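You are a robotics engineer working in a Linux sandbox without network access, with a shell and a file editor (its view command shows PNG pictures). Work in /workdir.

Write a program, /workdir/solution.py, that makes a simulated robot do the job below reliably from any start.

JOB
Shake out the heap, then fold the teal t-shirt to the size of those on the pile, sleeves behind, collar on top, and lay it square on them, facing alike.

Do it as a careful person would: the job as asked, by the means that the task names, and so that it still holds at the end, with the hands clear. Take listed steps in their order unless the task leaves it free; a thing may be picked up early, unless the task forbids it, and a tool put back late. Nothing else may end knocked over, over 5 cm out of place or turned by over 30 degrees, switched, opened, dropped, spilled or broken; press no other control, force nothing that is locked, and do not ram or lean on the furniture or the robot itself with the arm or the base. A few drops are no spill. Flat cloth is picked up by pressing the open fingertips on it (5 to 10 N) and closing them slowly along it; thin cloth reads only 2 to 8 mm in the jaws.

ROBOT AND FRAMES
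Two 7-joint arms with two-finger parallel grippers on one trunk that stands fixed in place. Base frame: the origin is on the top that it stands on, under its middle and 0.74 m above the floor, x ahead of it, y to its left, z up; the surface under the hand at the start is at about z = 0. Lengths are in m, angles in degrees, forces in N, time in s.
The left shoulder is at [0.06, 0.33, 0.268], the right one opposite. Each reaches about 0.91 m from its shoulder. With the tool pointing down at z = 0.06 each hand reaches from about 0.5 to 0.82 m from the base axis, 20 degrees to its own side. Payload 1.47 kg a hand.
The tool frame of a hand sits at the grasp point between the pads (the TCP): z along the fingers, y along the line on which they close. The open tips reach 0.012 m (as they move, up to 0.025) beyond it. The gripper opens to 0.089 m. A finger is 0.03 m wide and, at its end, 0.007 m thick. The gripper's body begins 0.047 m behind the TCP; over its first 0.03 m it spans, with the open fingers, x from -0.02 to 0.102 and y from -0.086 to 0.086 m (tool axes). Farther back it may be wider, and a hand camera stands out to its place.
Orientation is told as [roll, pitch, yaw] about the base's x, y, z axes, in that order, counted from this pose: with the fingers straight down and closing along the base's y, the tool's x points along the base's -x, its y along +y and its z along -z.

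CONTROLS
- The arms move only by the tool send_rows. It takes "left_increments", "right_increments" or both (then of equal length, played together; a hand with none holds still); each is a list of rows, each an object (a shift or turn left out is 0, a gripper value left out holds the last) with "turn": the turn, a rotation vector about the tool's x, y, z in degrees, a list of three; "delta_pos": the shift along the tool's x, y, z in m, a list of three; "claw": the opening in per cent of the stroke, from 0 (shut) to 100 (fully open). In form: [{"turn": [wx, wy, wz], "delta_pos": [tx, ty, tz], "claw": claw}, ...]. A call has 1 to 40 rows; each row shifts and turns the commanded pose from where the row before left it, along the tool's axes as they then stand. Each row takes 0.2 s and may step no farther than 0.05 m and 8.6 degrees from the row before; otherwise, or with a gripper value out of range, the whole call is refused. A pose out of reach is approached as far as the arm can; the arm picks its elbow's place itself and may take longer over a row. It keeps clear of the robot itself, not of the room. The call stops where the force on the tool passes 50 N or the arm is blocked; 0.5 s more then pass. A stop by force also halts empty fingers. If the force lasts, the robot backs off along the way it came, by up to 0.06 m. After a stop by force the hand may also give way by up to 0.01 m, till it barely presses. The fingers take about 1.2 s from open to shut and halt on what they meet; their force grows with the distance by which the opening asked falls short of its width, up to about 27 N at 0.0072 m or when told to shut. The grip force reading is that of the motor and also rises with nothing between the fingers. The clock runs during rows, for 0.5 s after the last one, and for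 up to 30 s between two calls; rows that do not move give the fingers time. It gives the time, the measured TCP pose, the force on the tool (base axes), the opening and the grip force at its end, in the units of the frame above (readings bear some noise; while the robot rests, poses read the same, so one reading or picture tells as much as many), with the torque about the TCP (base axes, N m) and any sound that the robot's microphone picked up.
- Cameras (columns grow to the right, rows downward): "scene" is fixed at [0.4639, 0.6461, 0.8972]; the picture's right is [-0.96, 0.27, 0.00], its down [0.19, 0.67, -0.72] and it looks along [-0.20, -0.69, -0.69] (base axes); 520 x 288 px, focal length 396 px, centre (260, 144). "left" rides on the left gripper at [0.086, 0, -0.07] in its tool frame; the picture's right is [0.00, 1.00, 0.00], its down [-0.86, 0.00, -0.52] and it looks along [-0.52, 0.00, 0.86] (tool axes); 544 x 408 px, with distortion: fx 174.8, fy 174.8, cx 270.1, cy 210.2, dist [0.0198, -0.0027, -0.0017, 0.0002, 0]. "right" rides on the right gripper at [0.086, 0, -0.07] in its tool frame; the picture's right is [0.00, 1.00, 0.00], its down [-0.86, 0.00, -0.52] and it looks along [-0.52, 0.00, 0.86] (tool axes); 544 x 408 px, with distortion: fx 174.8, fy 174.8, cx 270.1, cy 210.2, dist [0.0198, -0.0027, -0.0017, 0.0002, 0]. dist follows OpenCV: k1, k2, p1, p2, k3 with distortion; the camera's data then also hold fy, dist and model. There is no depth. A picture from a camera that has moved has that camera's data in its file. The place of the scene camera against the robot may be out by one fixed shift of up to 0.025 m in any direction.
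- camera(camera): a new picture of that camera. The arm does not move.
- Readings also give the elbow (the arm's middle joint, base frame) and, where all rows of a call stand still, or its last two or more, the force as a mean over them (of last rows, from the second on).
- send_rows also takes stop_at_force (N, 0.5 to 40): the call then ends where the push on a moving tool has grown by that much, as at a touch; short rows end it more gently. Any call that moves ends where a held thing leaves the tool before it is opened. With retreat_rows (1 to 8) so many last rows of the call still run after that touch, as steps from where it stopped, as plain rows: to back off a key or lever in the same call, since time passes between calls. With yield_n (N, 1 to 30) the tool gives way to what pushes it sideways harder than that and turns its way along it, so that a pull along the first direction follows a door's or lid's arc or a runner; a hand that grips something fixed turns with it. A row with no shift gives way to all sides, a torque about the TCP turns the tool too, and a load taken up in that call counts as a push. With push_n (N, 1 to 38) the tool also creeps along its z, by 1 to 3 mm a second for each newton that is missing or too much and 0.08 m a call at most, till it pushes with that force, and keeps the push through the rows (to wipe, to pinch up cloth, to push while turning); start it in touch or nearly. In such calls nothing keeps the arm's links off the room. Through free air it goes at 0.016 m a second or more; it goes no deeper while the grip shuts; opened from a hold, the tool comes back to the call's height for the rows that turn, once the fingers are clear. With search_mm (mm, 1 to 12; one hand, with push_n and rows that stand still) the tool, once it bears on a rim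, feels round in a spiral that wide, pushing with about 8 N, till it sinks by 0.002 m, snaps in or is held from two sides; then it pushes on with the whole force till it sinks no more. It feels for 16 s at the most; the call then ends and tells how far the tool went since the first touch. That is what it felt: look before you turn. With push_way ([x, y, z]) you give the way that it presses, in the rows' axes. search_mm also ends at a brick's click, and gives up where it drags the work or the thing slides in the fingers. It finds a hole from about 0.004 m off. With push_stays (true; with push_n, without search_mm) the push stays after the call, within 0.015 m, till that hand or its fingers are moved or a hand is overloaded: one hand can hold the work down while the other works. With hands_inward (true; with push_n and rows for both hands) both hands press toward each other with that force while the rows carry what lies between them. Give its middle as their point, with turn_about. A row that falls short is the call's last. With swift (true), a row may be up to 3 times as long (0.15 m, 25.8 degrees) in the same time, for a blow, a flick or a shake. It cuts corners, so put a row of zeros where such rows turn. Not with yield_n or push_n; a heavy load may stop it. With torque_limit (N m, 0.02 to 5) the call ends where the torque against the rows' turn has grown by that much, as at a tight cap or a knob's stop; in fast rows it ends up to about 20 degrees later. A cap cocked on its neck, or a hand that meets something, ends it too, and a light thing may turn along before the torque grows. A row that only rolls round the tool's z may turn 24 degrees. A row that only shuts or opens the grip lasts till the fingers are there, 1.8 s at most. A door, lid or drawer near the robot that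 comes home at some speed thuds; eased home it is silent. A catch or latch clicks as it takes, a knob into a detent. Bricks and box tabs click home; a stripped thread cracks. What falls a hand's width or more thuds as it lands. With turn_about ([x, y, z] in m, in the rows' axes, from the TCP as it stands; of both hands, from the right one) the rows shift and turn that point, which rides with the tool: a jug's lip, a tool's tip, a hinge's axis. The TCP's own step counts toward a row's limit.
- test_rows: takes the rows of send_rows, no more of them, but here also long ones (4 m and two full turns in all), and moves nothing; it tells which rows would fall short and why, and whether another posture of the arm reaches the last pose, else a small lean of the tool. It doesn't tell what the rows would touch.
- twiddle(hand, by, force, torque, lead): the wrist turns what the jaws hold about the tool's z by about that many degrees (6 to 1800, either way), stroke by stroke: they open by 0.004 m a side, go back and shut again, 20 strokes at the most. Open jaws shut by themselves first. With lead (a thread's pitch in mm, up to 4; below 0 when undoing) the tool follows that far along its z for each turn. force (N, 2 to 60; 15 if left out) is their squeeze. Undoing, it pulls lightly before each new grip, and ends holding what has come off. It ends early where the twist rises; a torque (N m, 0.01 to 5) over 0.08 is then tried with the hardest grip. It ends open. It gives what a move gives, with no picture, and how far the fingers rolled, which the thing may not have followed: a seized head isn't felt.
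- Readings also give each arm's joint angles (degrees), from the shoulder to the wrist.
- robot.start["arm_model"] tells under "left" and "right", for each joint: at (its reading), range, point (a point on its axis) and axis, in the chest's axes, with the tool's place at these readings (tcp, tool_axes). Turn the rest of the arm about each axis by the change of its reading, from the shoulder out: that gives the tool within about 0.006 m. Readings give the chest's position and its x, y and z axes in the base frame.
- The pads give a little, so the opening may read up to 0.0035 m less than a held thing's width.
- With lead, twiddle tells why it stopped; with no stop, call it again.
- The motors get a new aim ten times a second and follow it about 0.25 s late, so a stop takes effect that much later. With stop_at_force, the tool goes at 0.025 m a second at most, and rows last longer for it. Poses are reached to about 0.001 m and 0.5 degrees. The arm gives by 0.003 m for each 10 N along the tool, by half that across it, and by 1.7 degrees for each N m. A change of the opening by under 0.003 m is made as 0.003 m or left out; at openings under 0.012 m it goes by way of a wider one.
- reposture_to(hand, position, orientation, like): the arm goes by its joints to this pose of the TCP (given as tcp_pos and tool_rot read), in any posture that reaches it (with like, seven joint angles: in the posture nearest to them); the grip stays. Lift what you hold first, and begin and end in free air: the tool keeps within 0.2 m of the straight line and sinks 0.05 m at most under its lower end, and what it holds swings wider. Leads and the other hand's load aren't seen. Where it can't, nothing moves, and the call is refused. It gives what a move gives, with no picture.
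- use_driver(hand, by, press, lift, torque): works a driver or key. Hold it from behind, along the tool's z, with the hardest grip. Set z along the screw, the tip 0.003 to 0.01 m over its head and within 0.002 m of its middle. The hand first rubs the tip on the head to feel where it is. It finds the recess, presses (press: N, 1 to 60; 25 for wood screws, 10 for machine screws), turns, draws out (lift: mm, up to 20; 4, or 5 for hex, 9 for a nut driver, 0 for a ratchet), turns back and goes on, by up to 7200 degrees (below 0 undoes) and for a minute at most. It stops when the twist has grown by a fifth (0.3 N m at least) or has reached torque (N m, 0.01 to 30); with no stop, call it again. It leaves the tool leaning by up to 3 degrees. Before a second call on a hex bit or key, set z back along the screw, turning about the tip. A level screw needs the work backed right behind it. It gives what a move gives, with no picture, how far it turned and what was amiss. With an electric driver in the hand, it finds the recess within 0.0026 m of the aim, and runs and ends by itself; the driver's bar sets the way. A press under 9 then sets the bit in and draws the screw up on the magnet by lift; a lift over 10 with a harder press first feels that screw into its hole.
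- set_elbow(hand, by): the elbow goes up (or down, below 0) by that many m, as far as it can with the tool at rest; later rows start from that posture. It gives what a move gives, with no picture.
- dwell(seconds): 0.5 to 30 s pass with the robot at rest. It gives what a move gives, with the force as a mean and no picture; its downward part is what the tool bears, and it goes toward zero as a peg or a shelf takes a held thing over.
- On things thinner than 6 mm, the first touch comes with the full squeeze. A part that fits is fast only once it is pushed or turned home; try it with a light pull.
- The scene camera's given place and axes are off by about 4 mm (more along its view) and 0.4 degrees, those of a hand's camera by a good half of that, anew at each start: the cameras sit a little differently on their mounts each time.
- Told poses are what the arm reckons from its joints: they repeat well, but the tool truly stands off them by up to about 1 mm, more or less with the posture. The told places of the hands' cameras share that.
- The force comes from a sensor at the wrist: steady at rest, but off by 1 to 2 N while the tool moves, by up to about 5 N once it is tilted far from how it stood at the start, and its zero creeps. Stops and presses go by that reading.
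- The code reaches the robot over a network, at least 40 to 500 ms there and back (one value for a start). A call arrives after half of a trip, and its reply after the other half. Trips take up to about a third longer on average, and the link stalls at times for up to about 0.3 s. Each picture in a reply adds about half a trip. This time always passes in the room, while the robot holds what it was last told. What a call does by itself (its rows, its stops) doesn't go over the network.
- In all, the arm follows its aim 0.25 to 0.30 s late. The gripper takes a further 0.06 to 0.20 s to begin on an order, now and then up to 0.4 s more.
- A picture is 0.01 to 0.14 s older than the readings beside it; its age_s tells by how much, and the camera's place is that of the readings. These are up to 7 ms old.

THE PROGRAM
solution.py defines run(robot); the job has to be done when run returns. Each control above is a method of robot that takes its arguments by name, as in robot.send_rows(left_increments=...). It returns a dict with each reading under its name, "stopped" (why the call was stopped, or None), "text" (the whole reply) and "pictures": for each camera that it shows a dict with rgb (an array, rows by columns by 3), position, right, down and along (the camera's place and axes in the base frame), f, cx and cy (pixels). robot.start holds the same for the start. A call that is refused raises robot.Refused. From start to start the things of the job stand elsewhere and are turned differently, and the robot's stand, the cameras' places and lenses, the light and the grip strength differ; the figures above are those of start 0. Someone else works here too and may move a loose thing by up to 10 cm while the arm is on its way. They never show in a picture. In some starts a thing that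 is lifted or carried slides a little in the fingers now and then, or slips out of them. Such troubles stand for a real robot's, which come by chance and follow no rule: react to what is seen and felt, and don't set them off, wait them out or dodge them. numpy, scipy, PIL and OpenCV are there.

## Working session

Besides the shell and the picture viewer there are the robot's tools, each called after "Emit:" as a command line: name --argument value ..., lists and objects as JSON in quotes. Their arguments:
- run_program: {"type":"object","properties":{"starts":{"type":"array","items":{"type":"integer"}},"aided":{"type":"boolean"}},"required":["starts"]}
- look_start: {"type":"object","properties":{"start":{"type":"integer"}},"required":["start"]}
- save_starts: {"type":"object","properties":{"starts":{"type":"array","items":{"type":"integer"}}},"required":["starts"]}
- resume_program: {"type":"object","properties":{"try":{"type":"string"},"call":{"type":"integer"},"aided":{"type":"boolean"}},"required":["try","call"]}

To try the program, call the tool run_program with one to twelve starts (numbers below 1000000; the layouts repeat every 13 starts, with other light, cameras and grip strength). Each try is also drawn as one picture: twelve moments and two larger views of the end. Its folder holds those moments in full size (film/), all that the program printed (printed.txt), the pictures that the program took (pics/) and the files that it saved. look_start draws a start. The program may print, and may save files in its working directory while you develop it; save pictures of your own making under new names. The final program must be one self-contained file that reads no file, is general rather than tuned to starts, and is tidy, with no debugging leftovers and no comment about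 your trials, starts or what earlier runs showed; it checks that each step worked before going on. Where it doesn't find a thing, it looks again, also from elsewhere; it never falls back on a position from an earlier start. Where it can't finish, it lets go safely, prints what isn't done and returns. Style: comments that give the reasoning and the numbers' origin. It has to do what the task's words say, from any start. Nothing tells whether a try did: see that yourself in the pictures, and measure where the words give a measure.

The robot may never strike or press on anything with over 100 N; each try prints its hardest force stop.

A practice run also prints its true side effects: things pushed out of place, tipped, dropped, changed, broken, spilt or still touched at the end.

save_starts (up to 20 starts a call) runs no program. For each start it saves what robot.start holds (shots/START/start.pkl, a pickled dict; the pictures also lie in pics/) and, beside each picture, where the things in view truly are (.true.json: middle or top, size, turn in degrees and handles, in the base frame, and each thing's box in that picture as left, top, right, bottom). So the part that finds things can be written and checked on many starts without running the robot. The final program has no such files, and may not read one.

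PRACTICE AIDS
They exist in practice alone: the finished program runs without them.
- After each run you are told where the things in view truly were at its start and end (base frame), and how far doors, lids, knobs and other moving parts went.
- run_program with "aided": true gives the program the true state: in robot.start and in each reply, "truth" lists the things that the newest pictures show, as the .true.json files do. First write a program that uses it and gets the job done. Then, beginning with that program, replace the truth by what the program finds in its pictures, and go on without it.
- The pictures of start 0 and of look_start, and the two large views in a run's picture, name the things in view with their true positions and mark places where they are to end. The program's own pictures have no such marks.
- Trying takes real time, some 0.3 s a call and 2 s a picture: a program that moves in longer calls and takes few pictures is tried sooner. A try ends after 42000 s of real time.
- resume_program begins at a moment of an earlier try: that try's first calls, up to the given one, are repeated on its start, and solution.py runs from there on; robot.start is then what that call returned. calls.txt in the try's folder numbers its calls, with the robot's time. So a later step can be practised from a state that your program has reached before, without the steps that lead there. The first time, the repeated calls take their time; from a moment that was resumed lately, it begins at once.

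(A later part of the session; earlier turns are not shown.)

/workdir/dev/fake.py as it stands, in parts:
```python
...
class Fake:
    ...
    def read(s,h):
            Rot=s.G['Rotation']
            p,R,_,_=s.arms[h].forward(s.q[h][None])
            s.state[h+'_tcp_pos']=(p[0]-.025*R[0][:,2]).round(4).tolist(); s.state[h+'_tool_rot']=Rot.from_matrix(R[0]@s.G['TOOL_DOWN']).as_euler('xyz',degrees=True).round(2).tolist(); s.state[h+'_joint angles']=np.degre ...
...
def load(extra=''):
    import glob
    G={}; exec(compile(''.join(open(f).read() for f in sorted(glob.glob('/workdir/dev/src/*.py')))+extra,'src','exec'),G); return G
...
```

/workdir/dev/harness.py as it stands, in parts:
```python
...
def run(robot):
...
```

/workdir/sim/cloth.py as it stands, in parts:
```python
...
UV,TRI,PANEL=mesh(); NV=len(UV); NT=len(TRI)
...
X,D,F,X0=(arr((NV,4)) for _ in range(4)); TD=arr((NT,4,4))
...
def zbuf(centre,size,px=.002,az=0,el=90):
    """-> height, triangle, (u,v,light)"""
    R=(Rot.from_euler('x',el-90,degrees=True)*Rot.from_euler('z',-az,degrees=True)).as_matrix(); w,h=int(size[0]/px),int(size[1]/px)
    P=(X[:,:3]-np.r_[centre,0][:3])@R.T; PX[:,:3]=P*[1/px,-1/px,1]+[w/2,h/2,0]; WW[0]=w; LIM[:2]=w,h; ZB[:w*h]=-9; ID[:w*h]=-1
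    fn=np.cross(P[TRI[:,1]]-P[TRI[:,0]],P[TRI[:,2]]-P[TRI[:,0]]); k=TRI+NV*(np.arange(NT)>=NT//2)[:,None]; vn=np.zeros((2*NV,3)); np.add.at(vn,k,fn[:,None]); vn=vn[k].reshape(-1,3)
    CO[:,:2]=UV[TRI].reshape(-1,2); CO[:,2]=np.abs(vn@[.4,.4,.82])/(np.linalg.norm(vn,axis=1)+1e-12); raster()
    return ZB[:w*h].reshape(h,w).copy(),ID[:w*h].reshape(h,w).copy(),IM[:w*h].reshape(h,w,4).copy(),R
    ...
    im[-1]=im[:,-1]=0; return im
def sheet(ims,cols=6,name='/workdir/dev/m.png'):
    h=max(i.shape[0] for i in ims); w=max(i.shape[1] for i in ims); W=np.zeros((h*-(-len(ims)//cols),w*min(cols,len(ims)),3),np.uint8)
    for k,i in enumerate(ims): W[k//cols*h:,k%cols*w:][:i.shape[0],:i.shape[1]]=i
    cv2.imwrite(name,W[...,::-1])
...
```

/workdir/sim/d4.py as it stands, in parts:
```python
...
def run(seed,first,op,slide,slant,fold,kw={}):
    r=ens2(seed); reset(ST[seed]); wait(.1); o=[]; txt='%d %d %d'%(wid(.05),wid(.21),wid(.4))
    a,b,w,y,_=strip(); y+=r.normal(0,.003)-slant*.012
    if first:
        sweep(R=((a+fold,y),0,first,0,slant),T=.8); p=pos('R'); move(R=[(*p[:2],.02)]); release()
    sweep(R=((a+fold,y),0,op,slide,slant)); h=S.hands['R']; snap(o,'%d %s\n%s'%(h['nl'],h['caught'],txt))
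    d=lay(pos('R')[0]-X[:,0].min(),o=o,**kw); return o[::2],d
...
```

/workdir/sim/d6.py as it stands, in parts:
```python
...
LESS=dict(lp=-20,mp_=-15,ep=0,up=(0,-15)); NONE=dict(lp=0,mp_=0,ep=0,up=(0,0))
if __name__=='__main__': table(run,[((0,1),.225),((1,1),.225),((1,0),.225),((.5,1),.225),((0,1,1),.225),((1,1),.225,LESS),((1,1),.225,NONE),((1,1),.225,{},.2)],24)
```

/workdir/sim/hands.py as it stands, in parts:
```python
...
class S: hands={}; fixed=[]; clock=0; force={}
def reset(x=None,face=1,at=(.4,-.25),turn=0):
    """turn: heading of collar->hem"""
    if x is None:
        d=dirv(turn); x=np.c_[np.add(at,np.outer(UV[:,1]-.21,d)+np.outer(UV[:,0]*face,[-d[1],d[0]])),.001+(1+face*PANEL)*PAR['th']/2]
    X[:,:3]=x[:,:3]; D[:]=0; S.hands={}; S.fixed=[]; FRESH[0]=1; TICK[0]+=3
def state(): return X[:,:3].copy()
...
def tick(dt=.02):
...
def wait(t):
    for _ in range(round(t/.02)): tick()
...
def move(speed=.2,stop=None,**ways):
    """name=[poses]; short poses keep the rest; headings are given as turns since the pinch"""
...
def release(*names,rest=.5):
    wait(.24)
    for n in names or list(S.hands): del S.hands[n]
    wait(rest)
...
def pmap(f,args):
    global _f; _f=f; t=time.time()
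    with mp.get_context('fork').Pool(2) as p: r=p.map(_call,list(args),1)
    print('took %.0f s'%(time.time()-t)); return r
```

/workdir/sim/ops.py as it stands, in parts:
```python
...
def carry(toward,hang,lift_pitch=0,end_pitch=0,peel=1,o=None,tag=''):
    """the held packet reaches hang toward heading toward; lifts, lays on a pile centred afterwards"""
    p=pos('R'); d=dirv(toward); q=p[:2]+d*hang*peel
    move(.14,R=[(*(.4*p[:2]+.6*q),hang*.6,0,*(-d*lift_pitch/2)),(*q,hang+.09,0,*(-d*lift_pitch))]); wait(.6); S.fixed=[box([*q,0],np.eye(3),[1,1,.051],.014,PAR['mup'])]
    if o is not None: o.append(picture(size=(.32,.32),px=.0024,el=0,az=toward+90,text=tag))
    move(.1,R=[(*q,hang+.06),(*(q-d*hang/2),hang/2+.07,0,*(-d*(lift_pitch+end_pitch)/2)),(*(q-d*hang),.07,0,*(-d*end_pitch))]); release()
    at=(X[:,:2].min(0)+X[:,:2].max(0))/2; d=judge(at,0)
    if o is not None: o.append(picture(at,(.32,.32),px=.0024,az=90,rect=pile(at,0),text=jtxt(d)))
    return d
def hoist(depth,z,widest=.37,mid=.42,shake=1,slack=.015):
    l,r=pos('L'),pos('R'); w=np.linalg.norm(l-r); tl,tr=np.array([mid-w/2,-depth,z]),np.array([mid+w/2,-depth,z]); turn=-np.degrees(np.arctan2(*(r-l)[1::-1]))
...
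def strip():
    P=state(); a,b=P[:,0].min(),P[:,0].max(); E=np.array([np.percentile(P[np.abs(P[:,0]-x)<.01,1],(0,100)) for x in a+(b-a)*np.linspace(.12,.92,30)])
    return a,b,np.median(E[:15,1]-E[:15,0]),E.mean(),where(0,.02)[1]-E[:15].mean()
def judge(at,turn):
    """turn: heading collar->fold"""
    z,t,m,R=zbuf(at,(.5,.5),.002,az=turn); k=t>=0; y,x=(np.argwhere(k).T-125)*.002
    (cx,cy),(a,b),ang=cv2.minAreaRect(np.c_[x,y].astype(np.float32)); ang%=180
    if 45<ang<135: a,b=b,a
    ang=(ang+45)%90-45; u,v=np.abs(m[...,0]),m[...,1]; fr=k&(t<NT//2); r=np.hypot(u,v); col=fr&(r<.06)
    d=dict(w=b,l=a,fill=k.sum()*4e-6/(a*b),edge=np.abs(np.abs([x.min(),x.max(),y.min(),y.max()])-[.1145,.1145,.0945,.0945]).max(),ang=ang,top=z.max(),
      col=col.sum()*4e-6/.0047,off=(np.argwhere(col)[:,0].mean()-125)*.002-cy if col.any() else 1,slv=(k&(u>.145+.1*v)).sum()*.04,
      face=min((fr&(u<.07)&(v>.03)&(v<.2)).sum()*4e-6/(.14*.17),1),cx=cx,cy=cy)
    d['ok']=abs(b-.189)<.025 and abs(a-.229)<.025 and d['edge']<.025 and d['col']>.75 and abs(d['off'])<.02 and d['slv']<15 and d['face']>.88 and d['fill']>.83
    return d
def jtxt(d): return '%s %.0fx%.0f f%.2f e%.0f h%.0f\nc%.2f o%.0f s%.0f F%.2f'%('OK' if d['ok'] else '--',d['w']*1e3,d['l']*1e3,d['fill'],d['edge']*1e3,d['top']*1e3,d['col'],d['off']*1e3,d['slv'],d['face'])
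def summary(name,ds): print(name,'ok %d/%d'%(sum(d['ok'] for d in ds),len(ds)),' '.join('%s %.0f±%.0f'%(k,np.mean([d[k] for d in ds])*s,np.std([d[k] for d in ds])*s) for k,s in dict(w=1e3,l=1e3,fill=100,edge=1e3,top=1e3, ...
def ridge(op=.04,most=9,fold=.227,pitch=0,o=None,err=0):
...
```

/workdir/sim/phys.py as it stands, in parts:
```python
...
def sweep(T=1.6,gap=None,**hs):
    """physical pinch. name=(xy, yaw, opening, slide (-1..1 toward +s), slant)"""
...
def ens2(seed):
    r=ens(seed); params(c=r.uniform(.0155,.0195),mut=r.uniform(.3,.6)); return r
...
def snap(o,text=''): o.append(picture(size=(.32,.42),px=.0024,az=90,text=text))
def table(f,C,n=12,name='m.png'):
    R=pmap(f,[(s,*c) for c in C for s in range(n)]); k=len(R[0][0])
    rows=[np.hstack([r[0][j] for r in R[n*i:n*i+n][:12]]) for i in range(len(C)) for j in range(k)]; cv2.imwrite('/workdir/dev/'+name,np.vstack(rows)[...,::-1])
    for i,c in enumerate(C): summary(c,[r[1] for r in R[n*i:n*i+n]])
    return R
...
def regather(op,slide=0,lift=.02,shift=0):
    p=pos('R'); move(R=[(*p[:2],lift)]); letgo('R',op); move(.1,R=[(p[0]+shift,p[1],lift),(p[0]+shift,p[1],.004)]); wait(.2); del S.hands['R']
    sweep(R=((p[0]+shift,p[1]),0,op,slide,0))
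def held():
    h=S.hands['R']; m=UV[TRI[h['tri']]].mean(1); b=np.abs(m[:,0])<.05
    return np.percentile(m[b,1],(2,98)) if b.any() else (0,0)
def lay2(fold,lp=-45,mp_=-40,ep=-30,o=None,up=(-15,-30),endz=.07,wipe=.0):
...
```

```bash
cd /workdir/sim; grep -n "def zbuf" -A32 cloth.py | cut -c1-220; cat > d9.py <<'E'
from phys import *
import os,sys,d6
def mk(seed):
    o,d=d6.run(seed,(1,1),.228); return state(),S.fixed
if not os.path.exists('packets.pkl'): pickle.dump(pmap(mk,range(12)),open('packets.pkl','wb'))
PK=pickle.load(open('packets.pkl','rb'))
def hmap(at):
    z,t,m,R=zbuf(at,(.32,.32),.0024,az=90); im=cv2.applyColorMap(np.clip((z-.05)/.06*255,0,255).astype(np.uint8),cv2.COLORMAP_JET)[...,::-1].copy(); im[t<0]=255
    cv2.putText(im,'%d %d %d'%tuple(np.percentile(z[t>=0]-.05,(50,90,100))*1e3),(2,10),0,.35,(0,0,0)); return im
def cut(at,axis,off):
    im=np.full((60,133,3),255,np.uint8); P=state()-np.r_[at,.05]
    for t,T in enumerate(P[TRI]):
        s=T[:,axis]-off; q=[T[i]+(T[i-1]-T[i])*s[i]/(s[i]-s[i-1]) for i in range(3) if s[i]*s[i-1]<0]
        if len(q)==2: m=UV[TRI[t]].mean(0); cv2.line(im,*[(int(16*(66+p[1-axis]/.0018)),int(16*(54-p[2]/.0012))) for p in q],(0,160,0) if abs(m[0])>.165 else (200,0,0) if m[1]<.225 else (0,0,200),1,cv2.LINE_AA,4)
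    return im
def views():
    at=(X[:,:2].min(0)+X[:,:2].max(0))/2; return np.vstack([hmap(at),cut(at,1,0),cut(at,1,.06),cut(at,0,.06),cut(at,0,0),cut(at,0,-.06)])
if __name__=='__main__':
    o=[]
    for s in range(12): ens2(s); reset(PK[s][0]); o.append(views())
    cv2.imwrite('/workdir/dev/m.png',np.hstack(o)[...,::-1])
E
python3 d9.py
```

```text
176:def zbuf(centre,size,px=.002,az=0,el=90):
177-    """-> height, triangle, (u,v,light)"""
178-    R=(Rot.from_euler('x',el-90,degrees=True)*Rot.from_euler('z',-az,degrees=True)).as_matrix(); w,h=int(size[0]/px),int(size[1]/px)
179-    P=(X[:,:3]-np.r_[centre,0][:3])@R.T; PX[:,:3]=P*[1/px,-1/px,1]+[w/2,h/2,0]; WW[0]=w; LIM[:2]=w,h; ZB[:w*h]=-9; ID[:w*h]=-1
180-    fn=np.cross(P[TRI[:,1]]-P[TRI[:,0]],P[TRI[:,2]]-P[TRI[:,0]]); k=TRI+NV*(np.arange(NT)>=NT//2)[:,None]; vn=np.zeros((2*NV,3)); np.add.at(vn,k,fn[:,None]); vn=vn[k].reshape(-1,3)
181-    CO[:,:2]=UV[TRI].reshape(-1,2); CO[:,2]=np.abs(vn@[.4,.4,.82])/(np.linalg.norm(vn,axis=1)+1e-12); raster()
182-    return ZB[:w*h].reshape(h,w).copy(),ID[:w*h].reshape(h,w).copy(),IM[:w*h].reshape(h,w,4).copy(),R
183-def picture(centre=None,size=(.54,.44),px=.002,az=0,el=90,text='',rect=None):
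184-    if centre is None: centre=(X[:,:3].min(0)+X[:,:3].max(0))/2
185-    z,t,m,R=zbuf(centre,size,px,az,el); u,v=np.abs(m[...,0]),m[...,1]; fr=t<NT//2
186-    col=np.where(fr[...,None],[60.,200,185],[70,165,215]); col[u>.145+.1*v]=[120,200,110]; r=np.hypot(u,v); col[(r>.048)&(r<.06)|(v>.408)]*=.7
187-    col[fr&(u/.027+np.abs(v-.13)/.033<1)]=[255,170,40]
188-    zz=np.where(t<0,z[t>=0].min() if (t>=0).any() else 0,z); ao=np.clip(1-45*(cv2.GaussianBlur(zz,(0,0),.005/px)-zz),.55,1.1)
189-    im=np.where((t<0)[...,None],225,col*(.25+.85*m[...,2:3]))*ao[...,None]; im=np.clip(im,0,255).astype(np.uint8)
190-    if rect is not None: cv2.polylines(im,[np.int32((((rect-np.r_[centre,0][:3])@R.T)[:,:2]*[1/px,-1/px]+np.array(z.shape[::-1])/2))],True,(255,0,0))
191-    for k,s in enumerate(str(text).split('\n')): cv2.putText(im,s,(2,10+11*k),0,.35,(160,0,0),1)
192-    im[-1]=im[:,-1]=0; return im
193-def sheet(ims,cols=6,name='/workdir/dev/m.png'):
194-    h=max(i.shape[0] for i in ims); w=max(i.shape[1] for i in ims); W=np.zeros((h*-(-len(ims)//cols),w*min(cols,len(ims)),3),np.uint8)
195-    for k,i in enumerate(ims): W[k//cols*h:,k%cols*w:][:i.shape[0],:i.shape[1]]=i
196-    cv2.imwrite(name,W[...,::-1])
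197-NX=arr(1,I); HIT=arr((9999,2),I)
198-@jit
199-def _cuts():
200-    NX=0
201-    for t in range(NT):
202-        o=TD[t,0]; n=TD[t,1]
203-        for j in range(NE):
204-            a=X[E[j,0]]-o
205-            if dot(a,a)<.002:
206-                b=X[E[j,1]]-o; da=dot(a,n); db=dot(b,n)
207-                if da*db<-1e-9:
208-                    p=a+(b-a)*da/(da-db); u=dot(p,TD[t,2]); v=dot(p,TD[t,3])
took 32 s
```

View /workdir/dev/m.png

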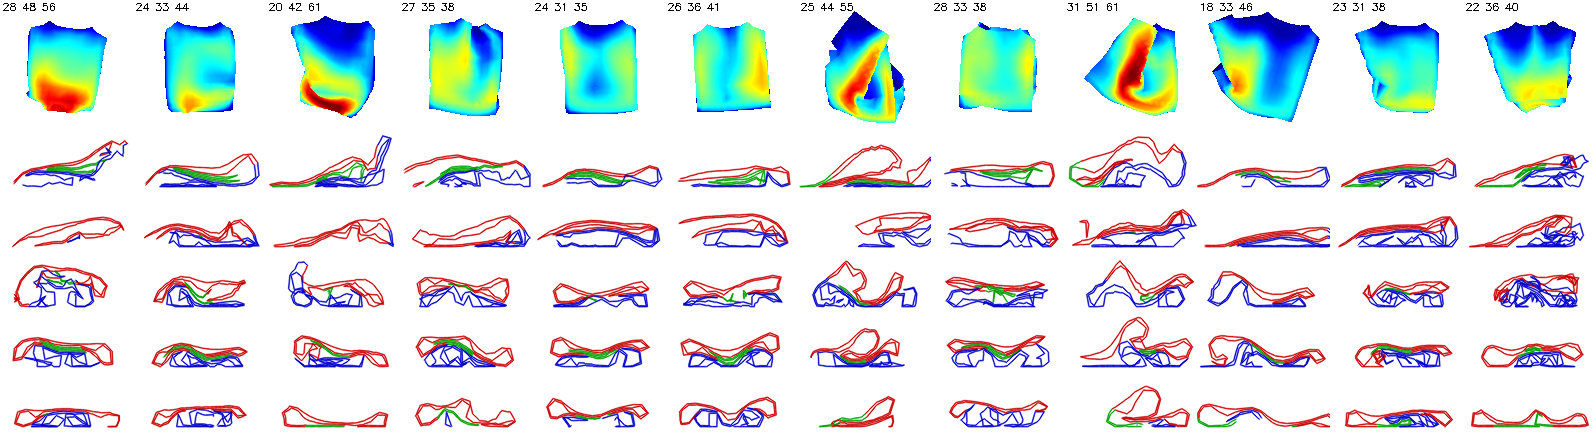

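```bash
cd /workdir/sim; python3 - <<'E'
s=open('ops.py').read()
s=s.replace("ang=ang,top=z.max(),","ang=ang,top=z.max(),h90=np.percentile(z[k],90)-.05,")
s=s.replace("    return d\ndef jtxt","    d['shape']=abs(b-.189)<.027 and d['col']>.75 and abs(d['off'])<.02 and d['slv']<15 and d['face']>.88 and d['fill']>.84 and abs(ang)<9\n    return d\ndef jtxt")
s=s.replace("'ok %d/%d'%(sum(d['ok'] for d in ds),len(ds))","'ok %d shape %d/%d'%(sum(d['ok'] for d in ds),sum(d['shape'] for d in ds),len(ds))").replace("edge=1e3,top=1e3,col=100,off=1e3,slv=1,face=100,","top=1e3,h90=1e3,off=1e3,")
open('ops.py','w').write(s)
E
cat > e1.py <<'E'
from phys import *
ST={k:pickle.load(open('strips%d.pkl'%k,'rb')) for k in(4,5,6)}
def run(seed,k,slides,fold,kw={},lift=.02):
    r=ens2(seed%24); r=np.random.RandomState(seed); reset(ST[k][seed%24]); wait(.1); o=[]
    a,b,w,y,_=strip(); y+=r.normal(0,.003); fold+=r.normal(0,.003)
    sweep(R=((a+fold,y),0,.088,slides[0],0))
    for s in slides[1:]: regather(.088,s,lift)
    h=S.hands['R']; snap(o,'%d %s w%.3f\n%d %d'%(h['nl'],h['caught'],w,*np.multiply(held(),1e3)))
    d=lay2(fold,o=o,**kw); return o,d
LESS=dict(lp=-20,mp_=-15,ep=0,up=(0,-15)); NONE=dict(lp=0,mp_=0,ep=0,up=(0,0))
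if __name__=='__main__': table(run,[(6,(1,1),.225),(4,(1,1),.225),(5,(1,1),.225)],24)
E
python3 e1.py
```

```text
took 186 s
(6, (1, 1), 0.225) ok 13 shape 16/24 w 182±11 l 216±15 fill 88±4 top 99±10 h90 39±7 off -10±19 cx -49±9 cy -0±8 yc 149±8 yh 292±8 hang 161±13
(4, (1, 1), 0.225) ok 18 shape 19/24 w 175±8 l 217±13 fill 88±4 top 96±9 h90 37±6 off 38±201 cx -45±10 cy -2±9 yc 149±7 yh 290±9 hang 161±11
(5, (1, 1), 0.225) ok 8 shape 8/24 w 185±19 l 217±14 fill 85±6 top 98±15 h90 40±13 off -20±23 cx -52±17 cy 1±8 yc 155±16 yh 290±10 hang 177±24
```

View /workdir/dev/m.png

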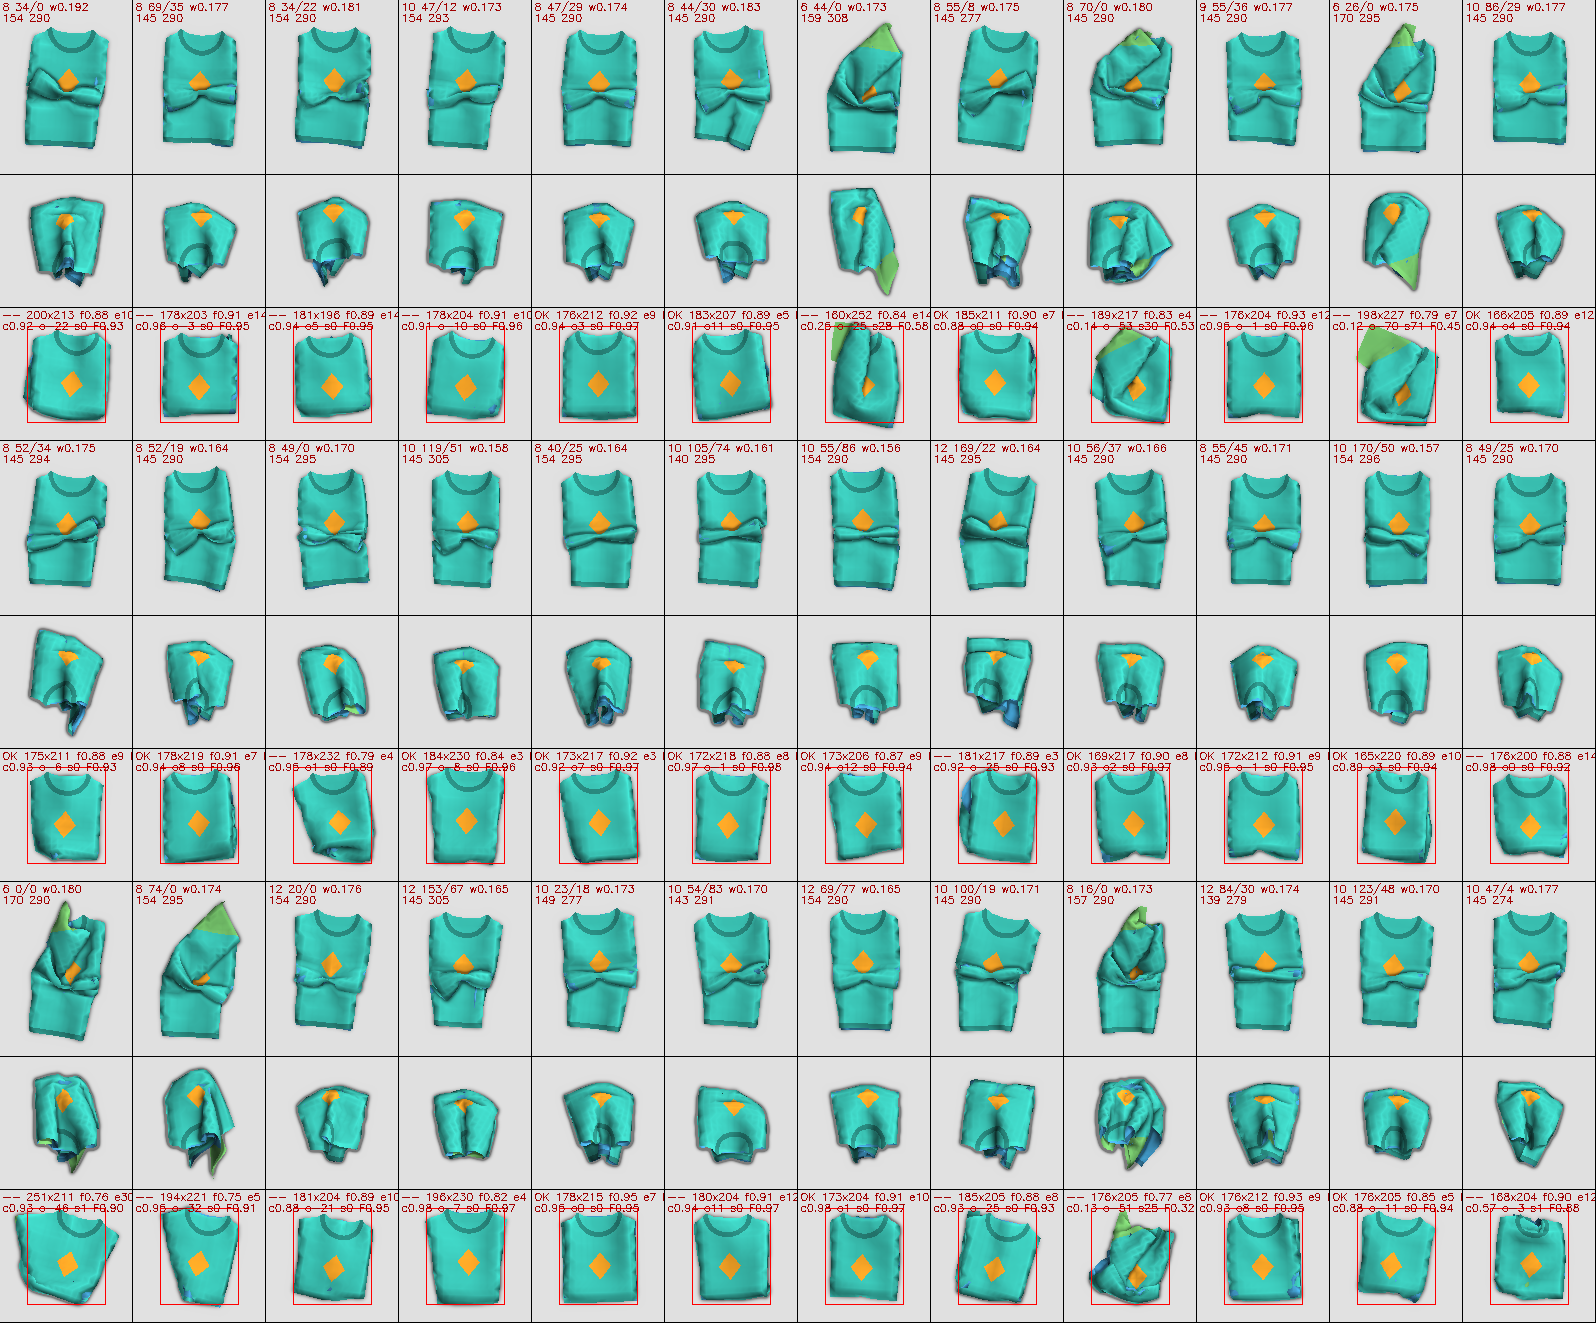

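```bash
cd /workdir/sim; cat > e2.py <<'E'
from phys import *
ST={k:pickle.load(open('strips%d.pkl'%k,'rb')) for k in(4,5,6)}
def two(x,y,op,slide,lift,dx=.05):
    sweep(L=((x,y+dx),0,op,slide,0),R=((x,y-dx),0,op,slide,0)); move(.1,**{n:[(*pos(n)[:2],lift)] for n in'LR'}); wait(.2); p=pos('R')
    for h in S.hands.values():
        for k in('loc','tri','w','at'): h[k]=h[k][:0]
    for f in np.linspace(0,1,25):
        for h in S.hands.values(): h['gap']=.008+.035*f
        tick()
    move(.2,**{n:[(*pos(n)[:2],.1)] for n in'LR'}); release(rest=.5); return p[0]
def run(seed,k,how,fold,slide=1,kw={}):
    r=ens2(seed%24); r=np.random.RandomState(seed); reset(ST[k][seed%24]); wait(.1); o=[]
    a,b,w,y,_=strip(); y+=r.normal(0,.003); fold+=r.normal(0,.003)
    if how[0]=='two': x=two(a+fold,y,*how[1:]); snap(o); sweep(R=((x,y),0,.088,slide,0))
    else: sweep(R=((a+fold-how[2],y),0,.088,how[1],0)); snap(o); regather(.088,slide,.02,how[2])
    h=S.hands['R']; snap(o,'%d %s w%.3f\n%d %d'%(h['nl'],h['caught'],w,*np.multiply(held(),1e3)))
    d=lay2(fold,o=o,**kw); return o[1::2],d
LESS=dict(lp=-20,mp_=-15,ep=0,up=(0,-15)); NONE=dict(lp=0,mp_=0,ep=0,up=(0,0))
if __name__=='__main__': table(run,[(6,('two',.088,0,.01),.225),(6,('two',.088,0,.035),.225),(6,('one',1,.025),.225),(6,('one',-1,0),.225)],24)
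E
python3 e2.py
```

```text
took 240 s
(6, ('two', 0.088, 0, 0.01), 0.225) ok 17 shape 20/24 w 182±8 l 214±9 fill 89±3 top 97±8 h90 37±5 off -4±12 cx -47±5 cy -2±4 yc 144±3 yh 291±8 hang 155±4
(6, ('two', 0.088, 0, 0.035), 0.225) ok 13 shape 16/24 w 184±5 l 210±11 fill 89±2 top 96±9 h90 37±6 off -2±10 cx -39±8 cy -2±5 yc 138±5 yh 301±8 hang 147±4
(6, ('one', 1, 0.025), 0.225) ok 10 shape 16/24 w 181±6 l 199±12 fill 89±3 top 98±12 h90 39±7 off -6±12 cx -54±6 cy 2±6 yc 150±7 yh 290±10 hang 160±5
(6, ('one', -1, 0), 0.225) ok 4 shape 4/24 w 194±22 l 204±15 fill 84±5 top 109±11 h90 48±8 off -15±14 cx -51±6 cy -2±9 yc 143±2 yh 287±9 hang 152±3
```

View /workdir/dev/m.png

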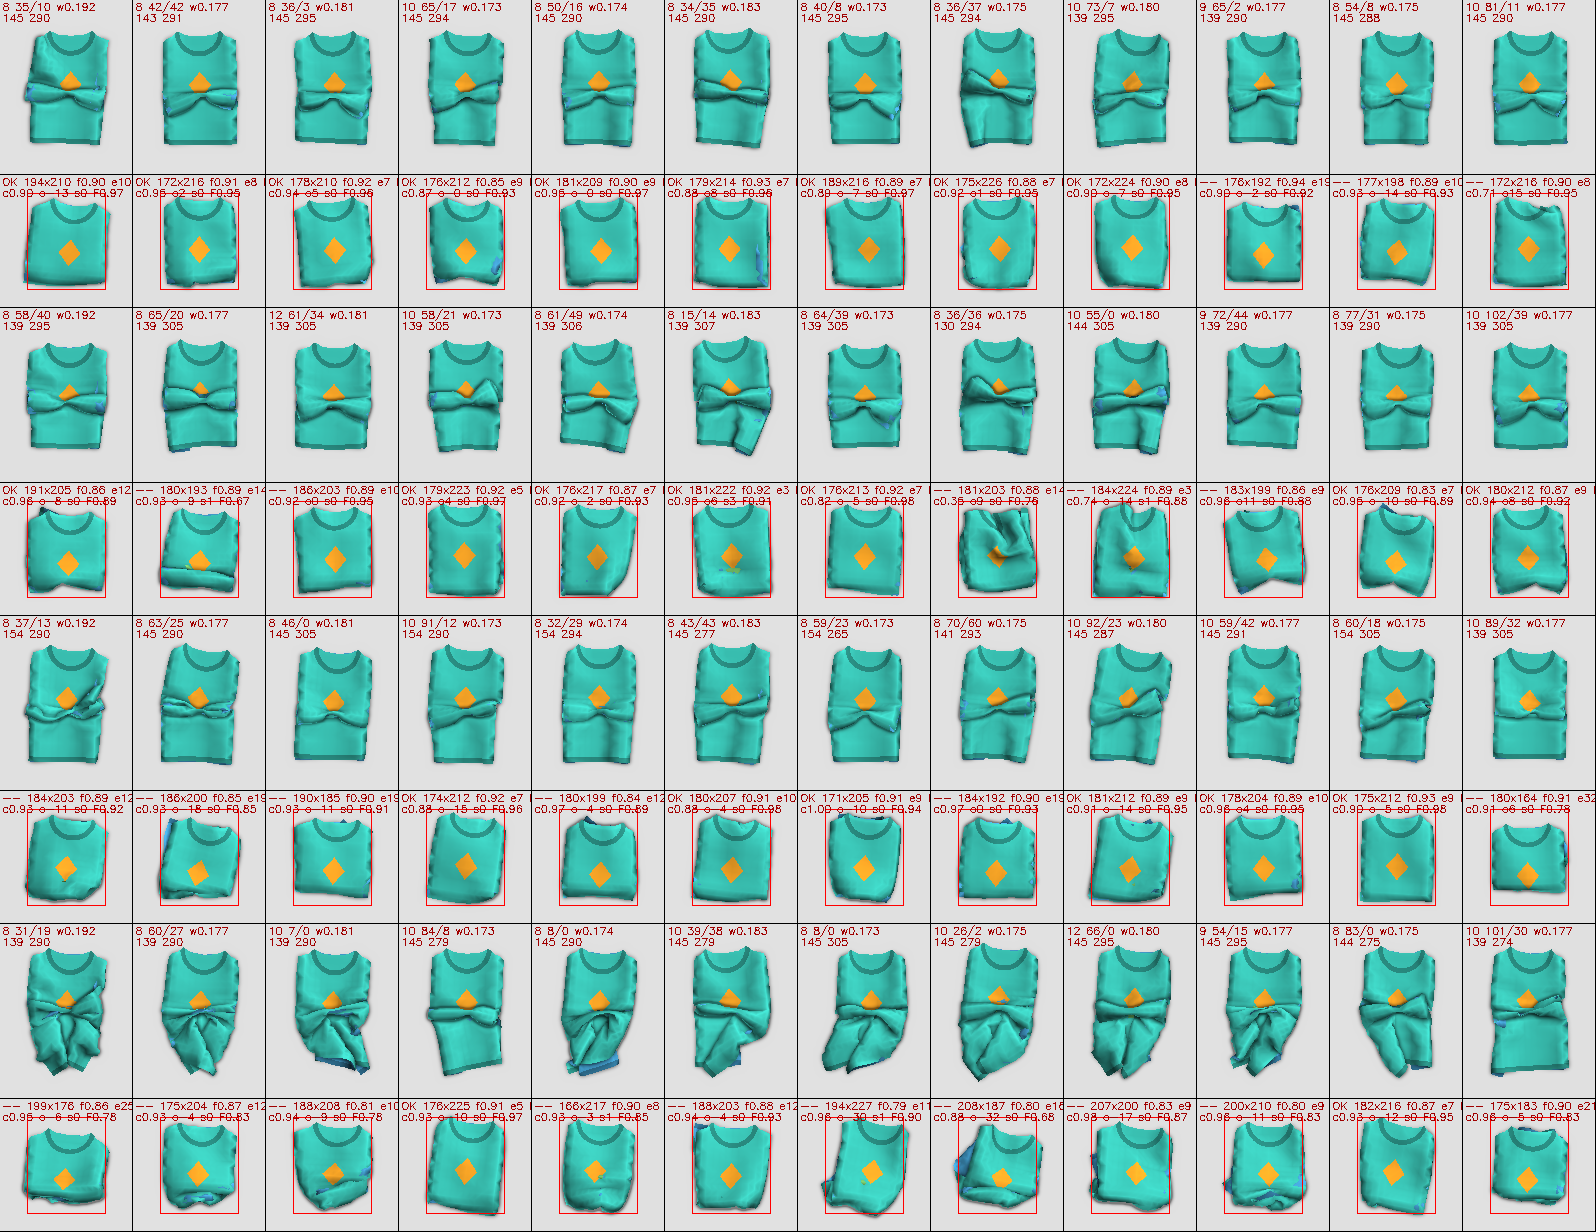

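```bash
cd /workdir/runs; for r in 014*; do echo $r $(grep -o "'lies_open': [0-9.]*" $r/state.txt | cut -d' ' -f2 | sort -n | tail -1) $(grep -o "'top_z': [0-9.]*" $r/state.txt | cut -d' ' -f2 | sort -n | tail -1); done | tr '\n' ';'; echo; cat 0*/state.txt | grep -o "'lies_open': [0-9.]*" | cut -d' ' -f2 | sort -n | uniq | tail -5; tail -25 014_start36/printed.txt | cut -c1-400
```

```text
014_start26 0.82 0.528;014_start27 0.66 0.51;014_start28 0.82 0.532;014_start29 0.81 0.538;014_start30 0.8 0.528;014_start31 0.8 0.524;014_start32 0.79 0.522;014_start33 0.83 0.524;014_start34 0.77 0.532;014_start35 0.8 0.562;014_start36 0.82 0.515;014_start37 0.78 0.544;
0.79
0.8
0.81
0.82
0.83
```

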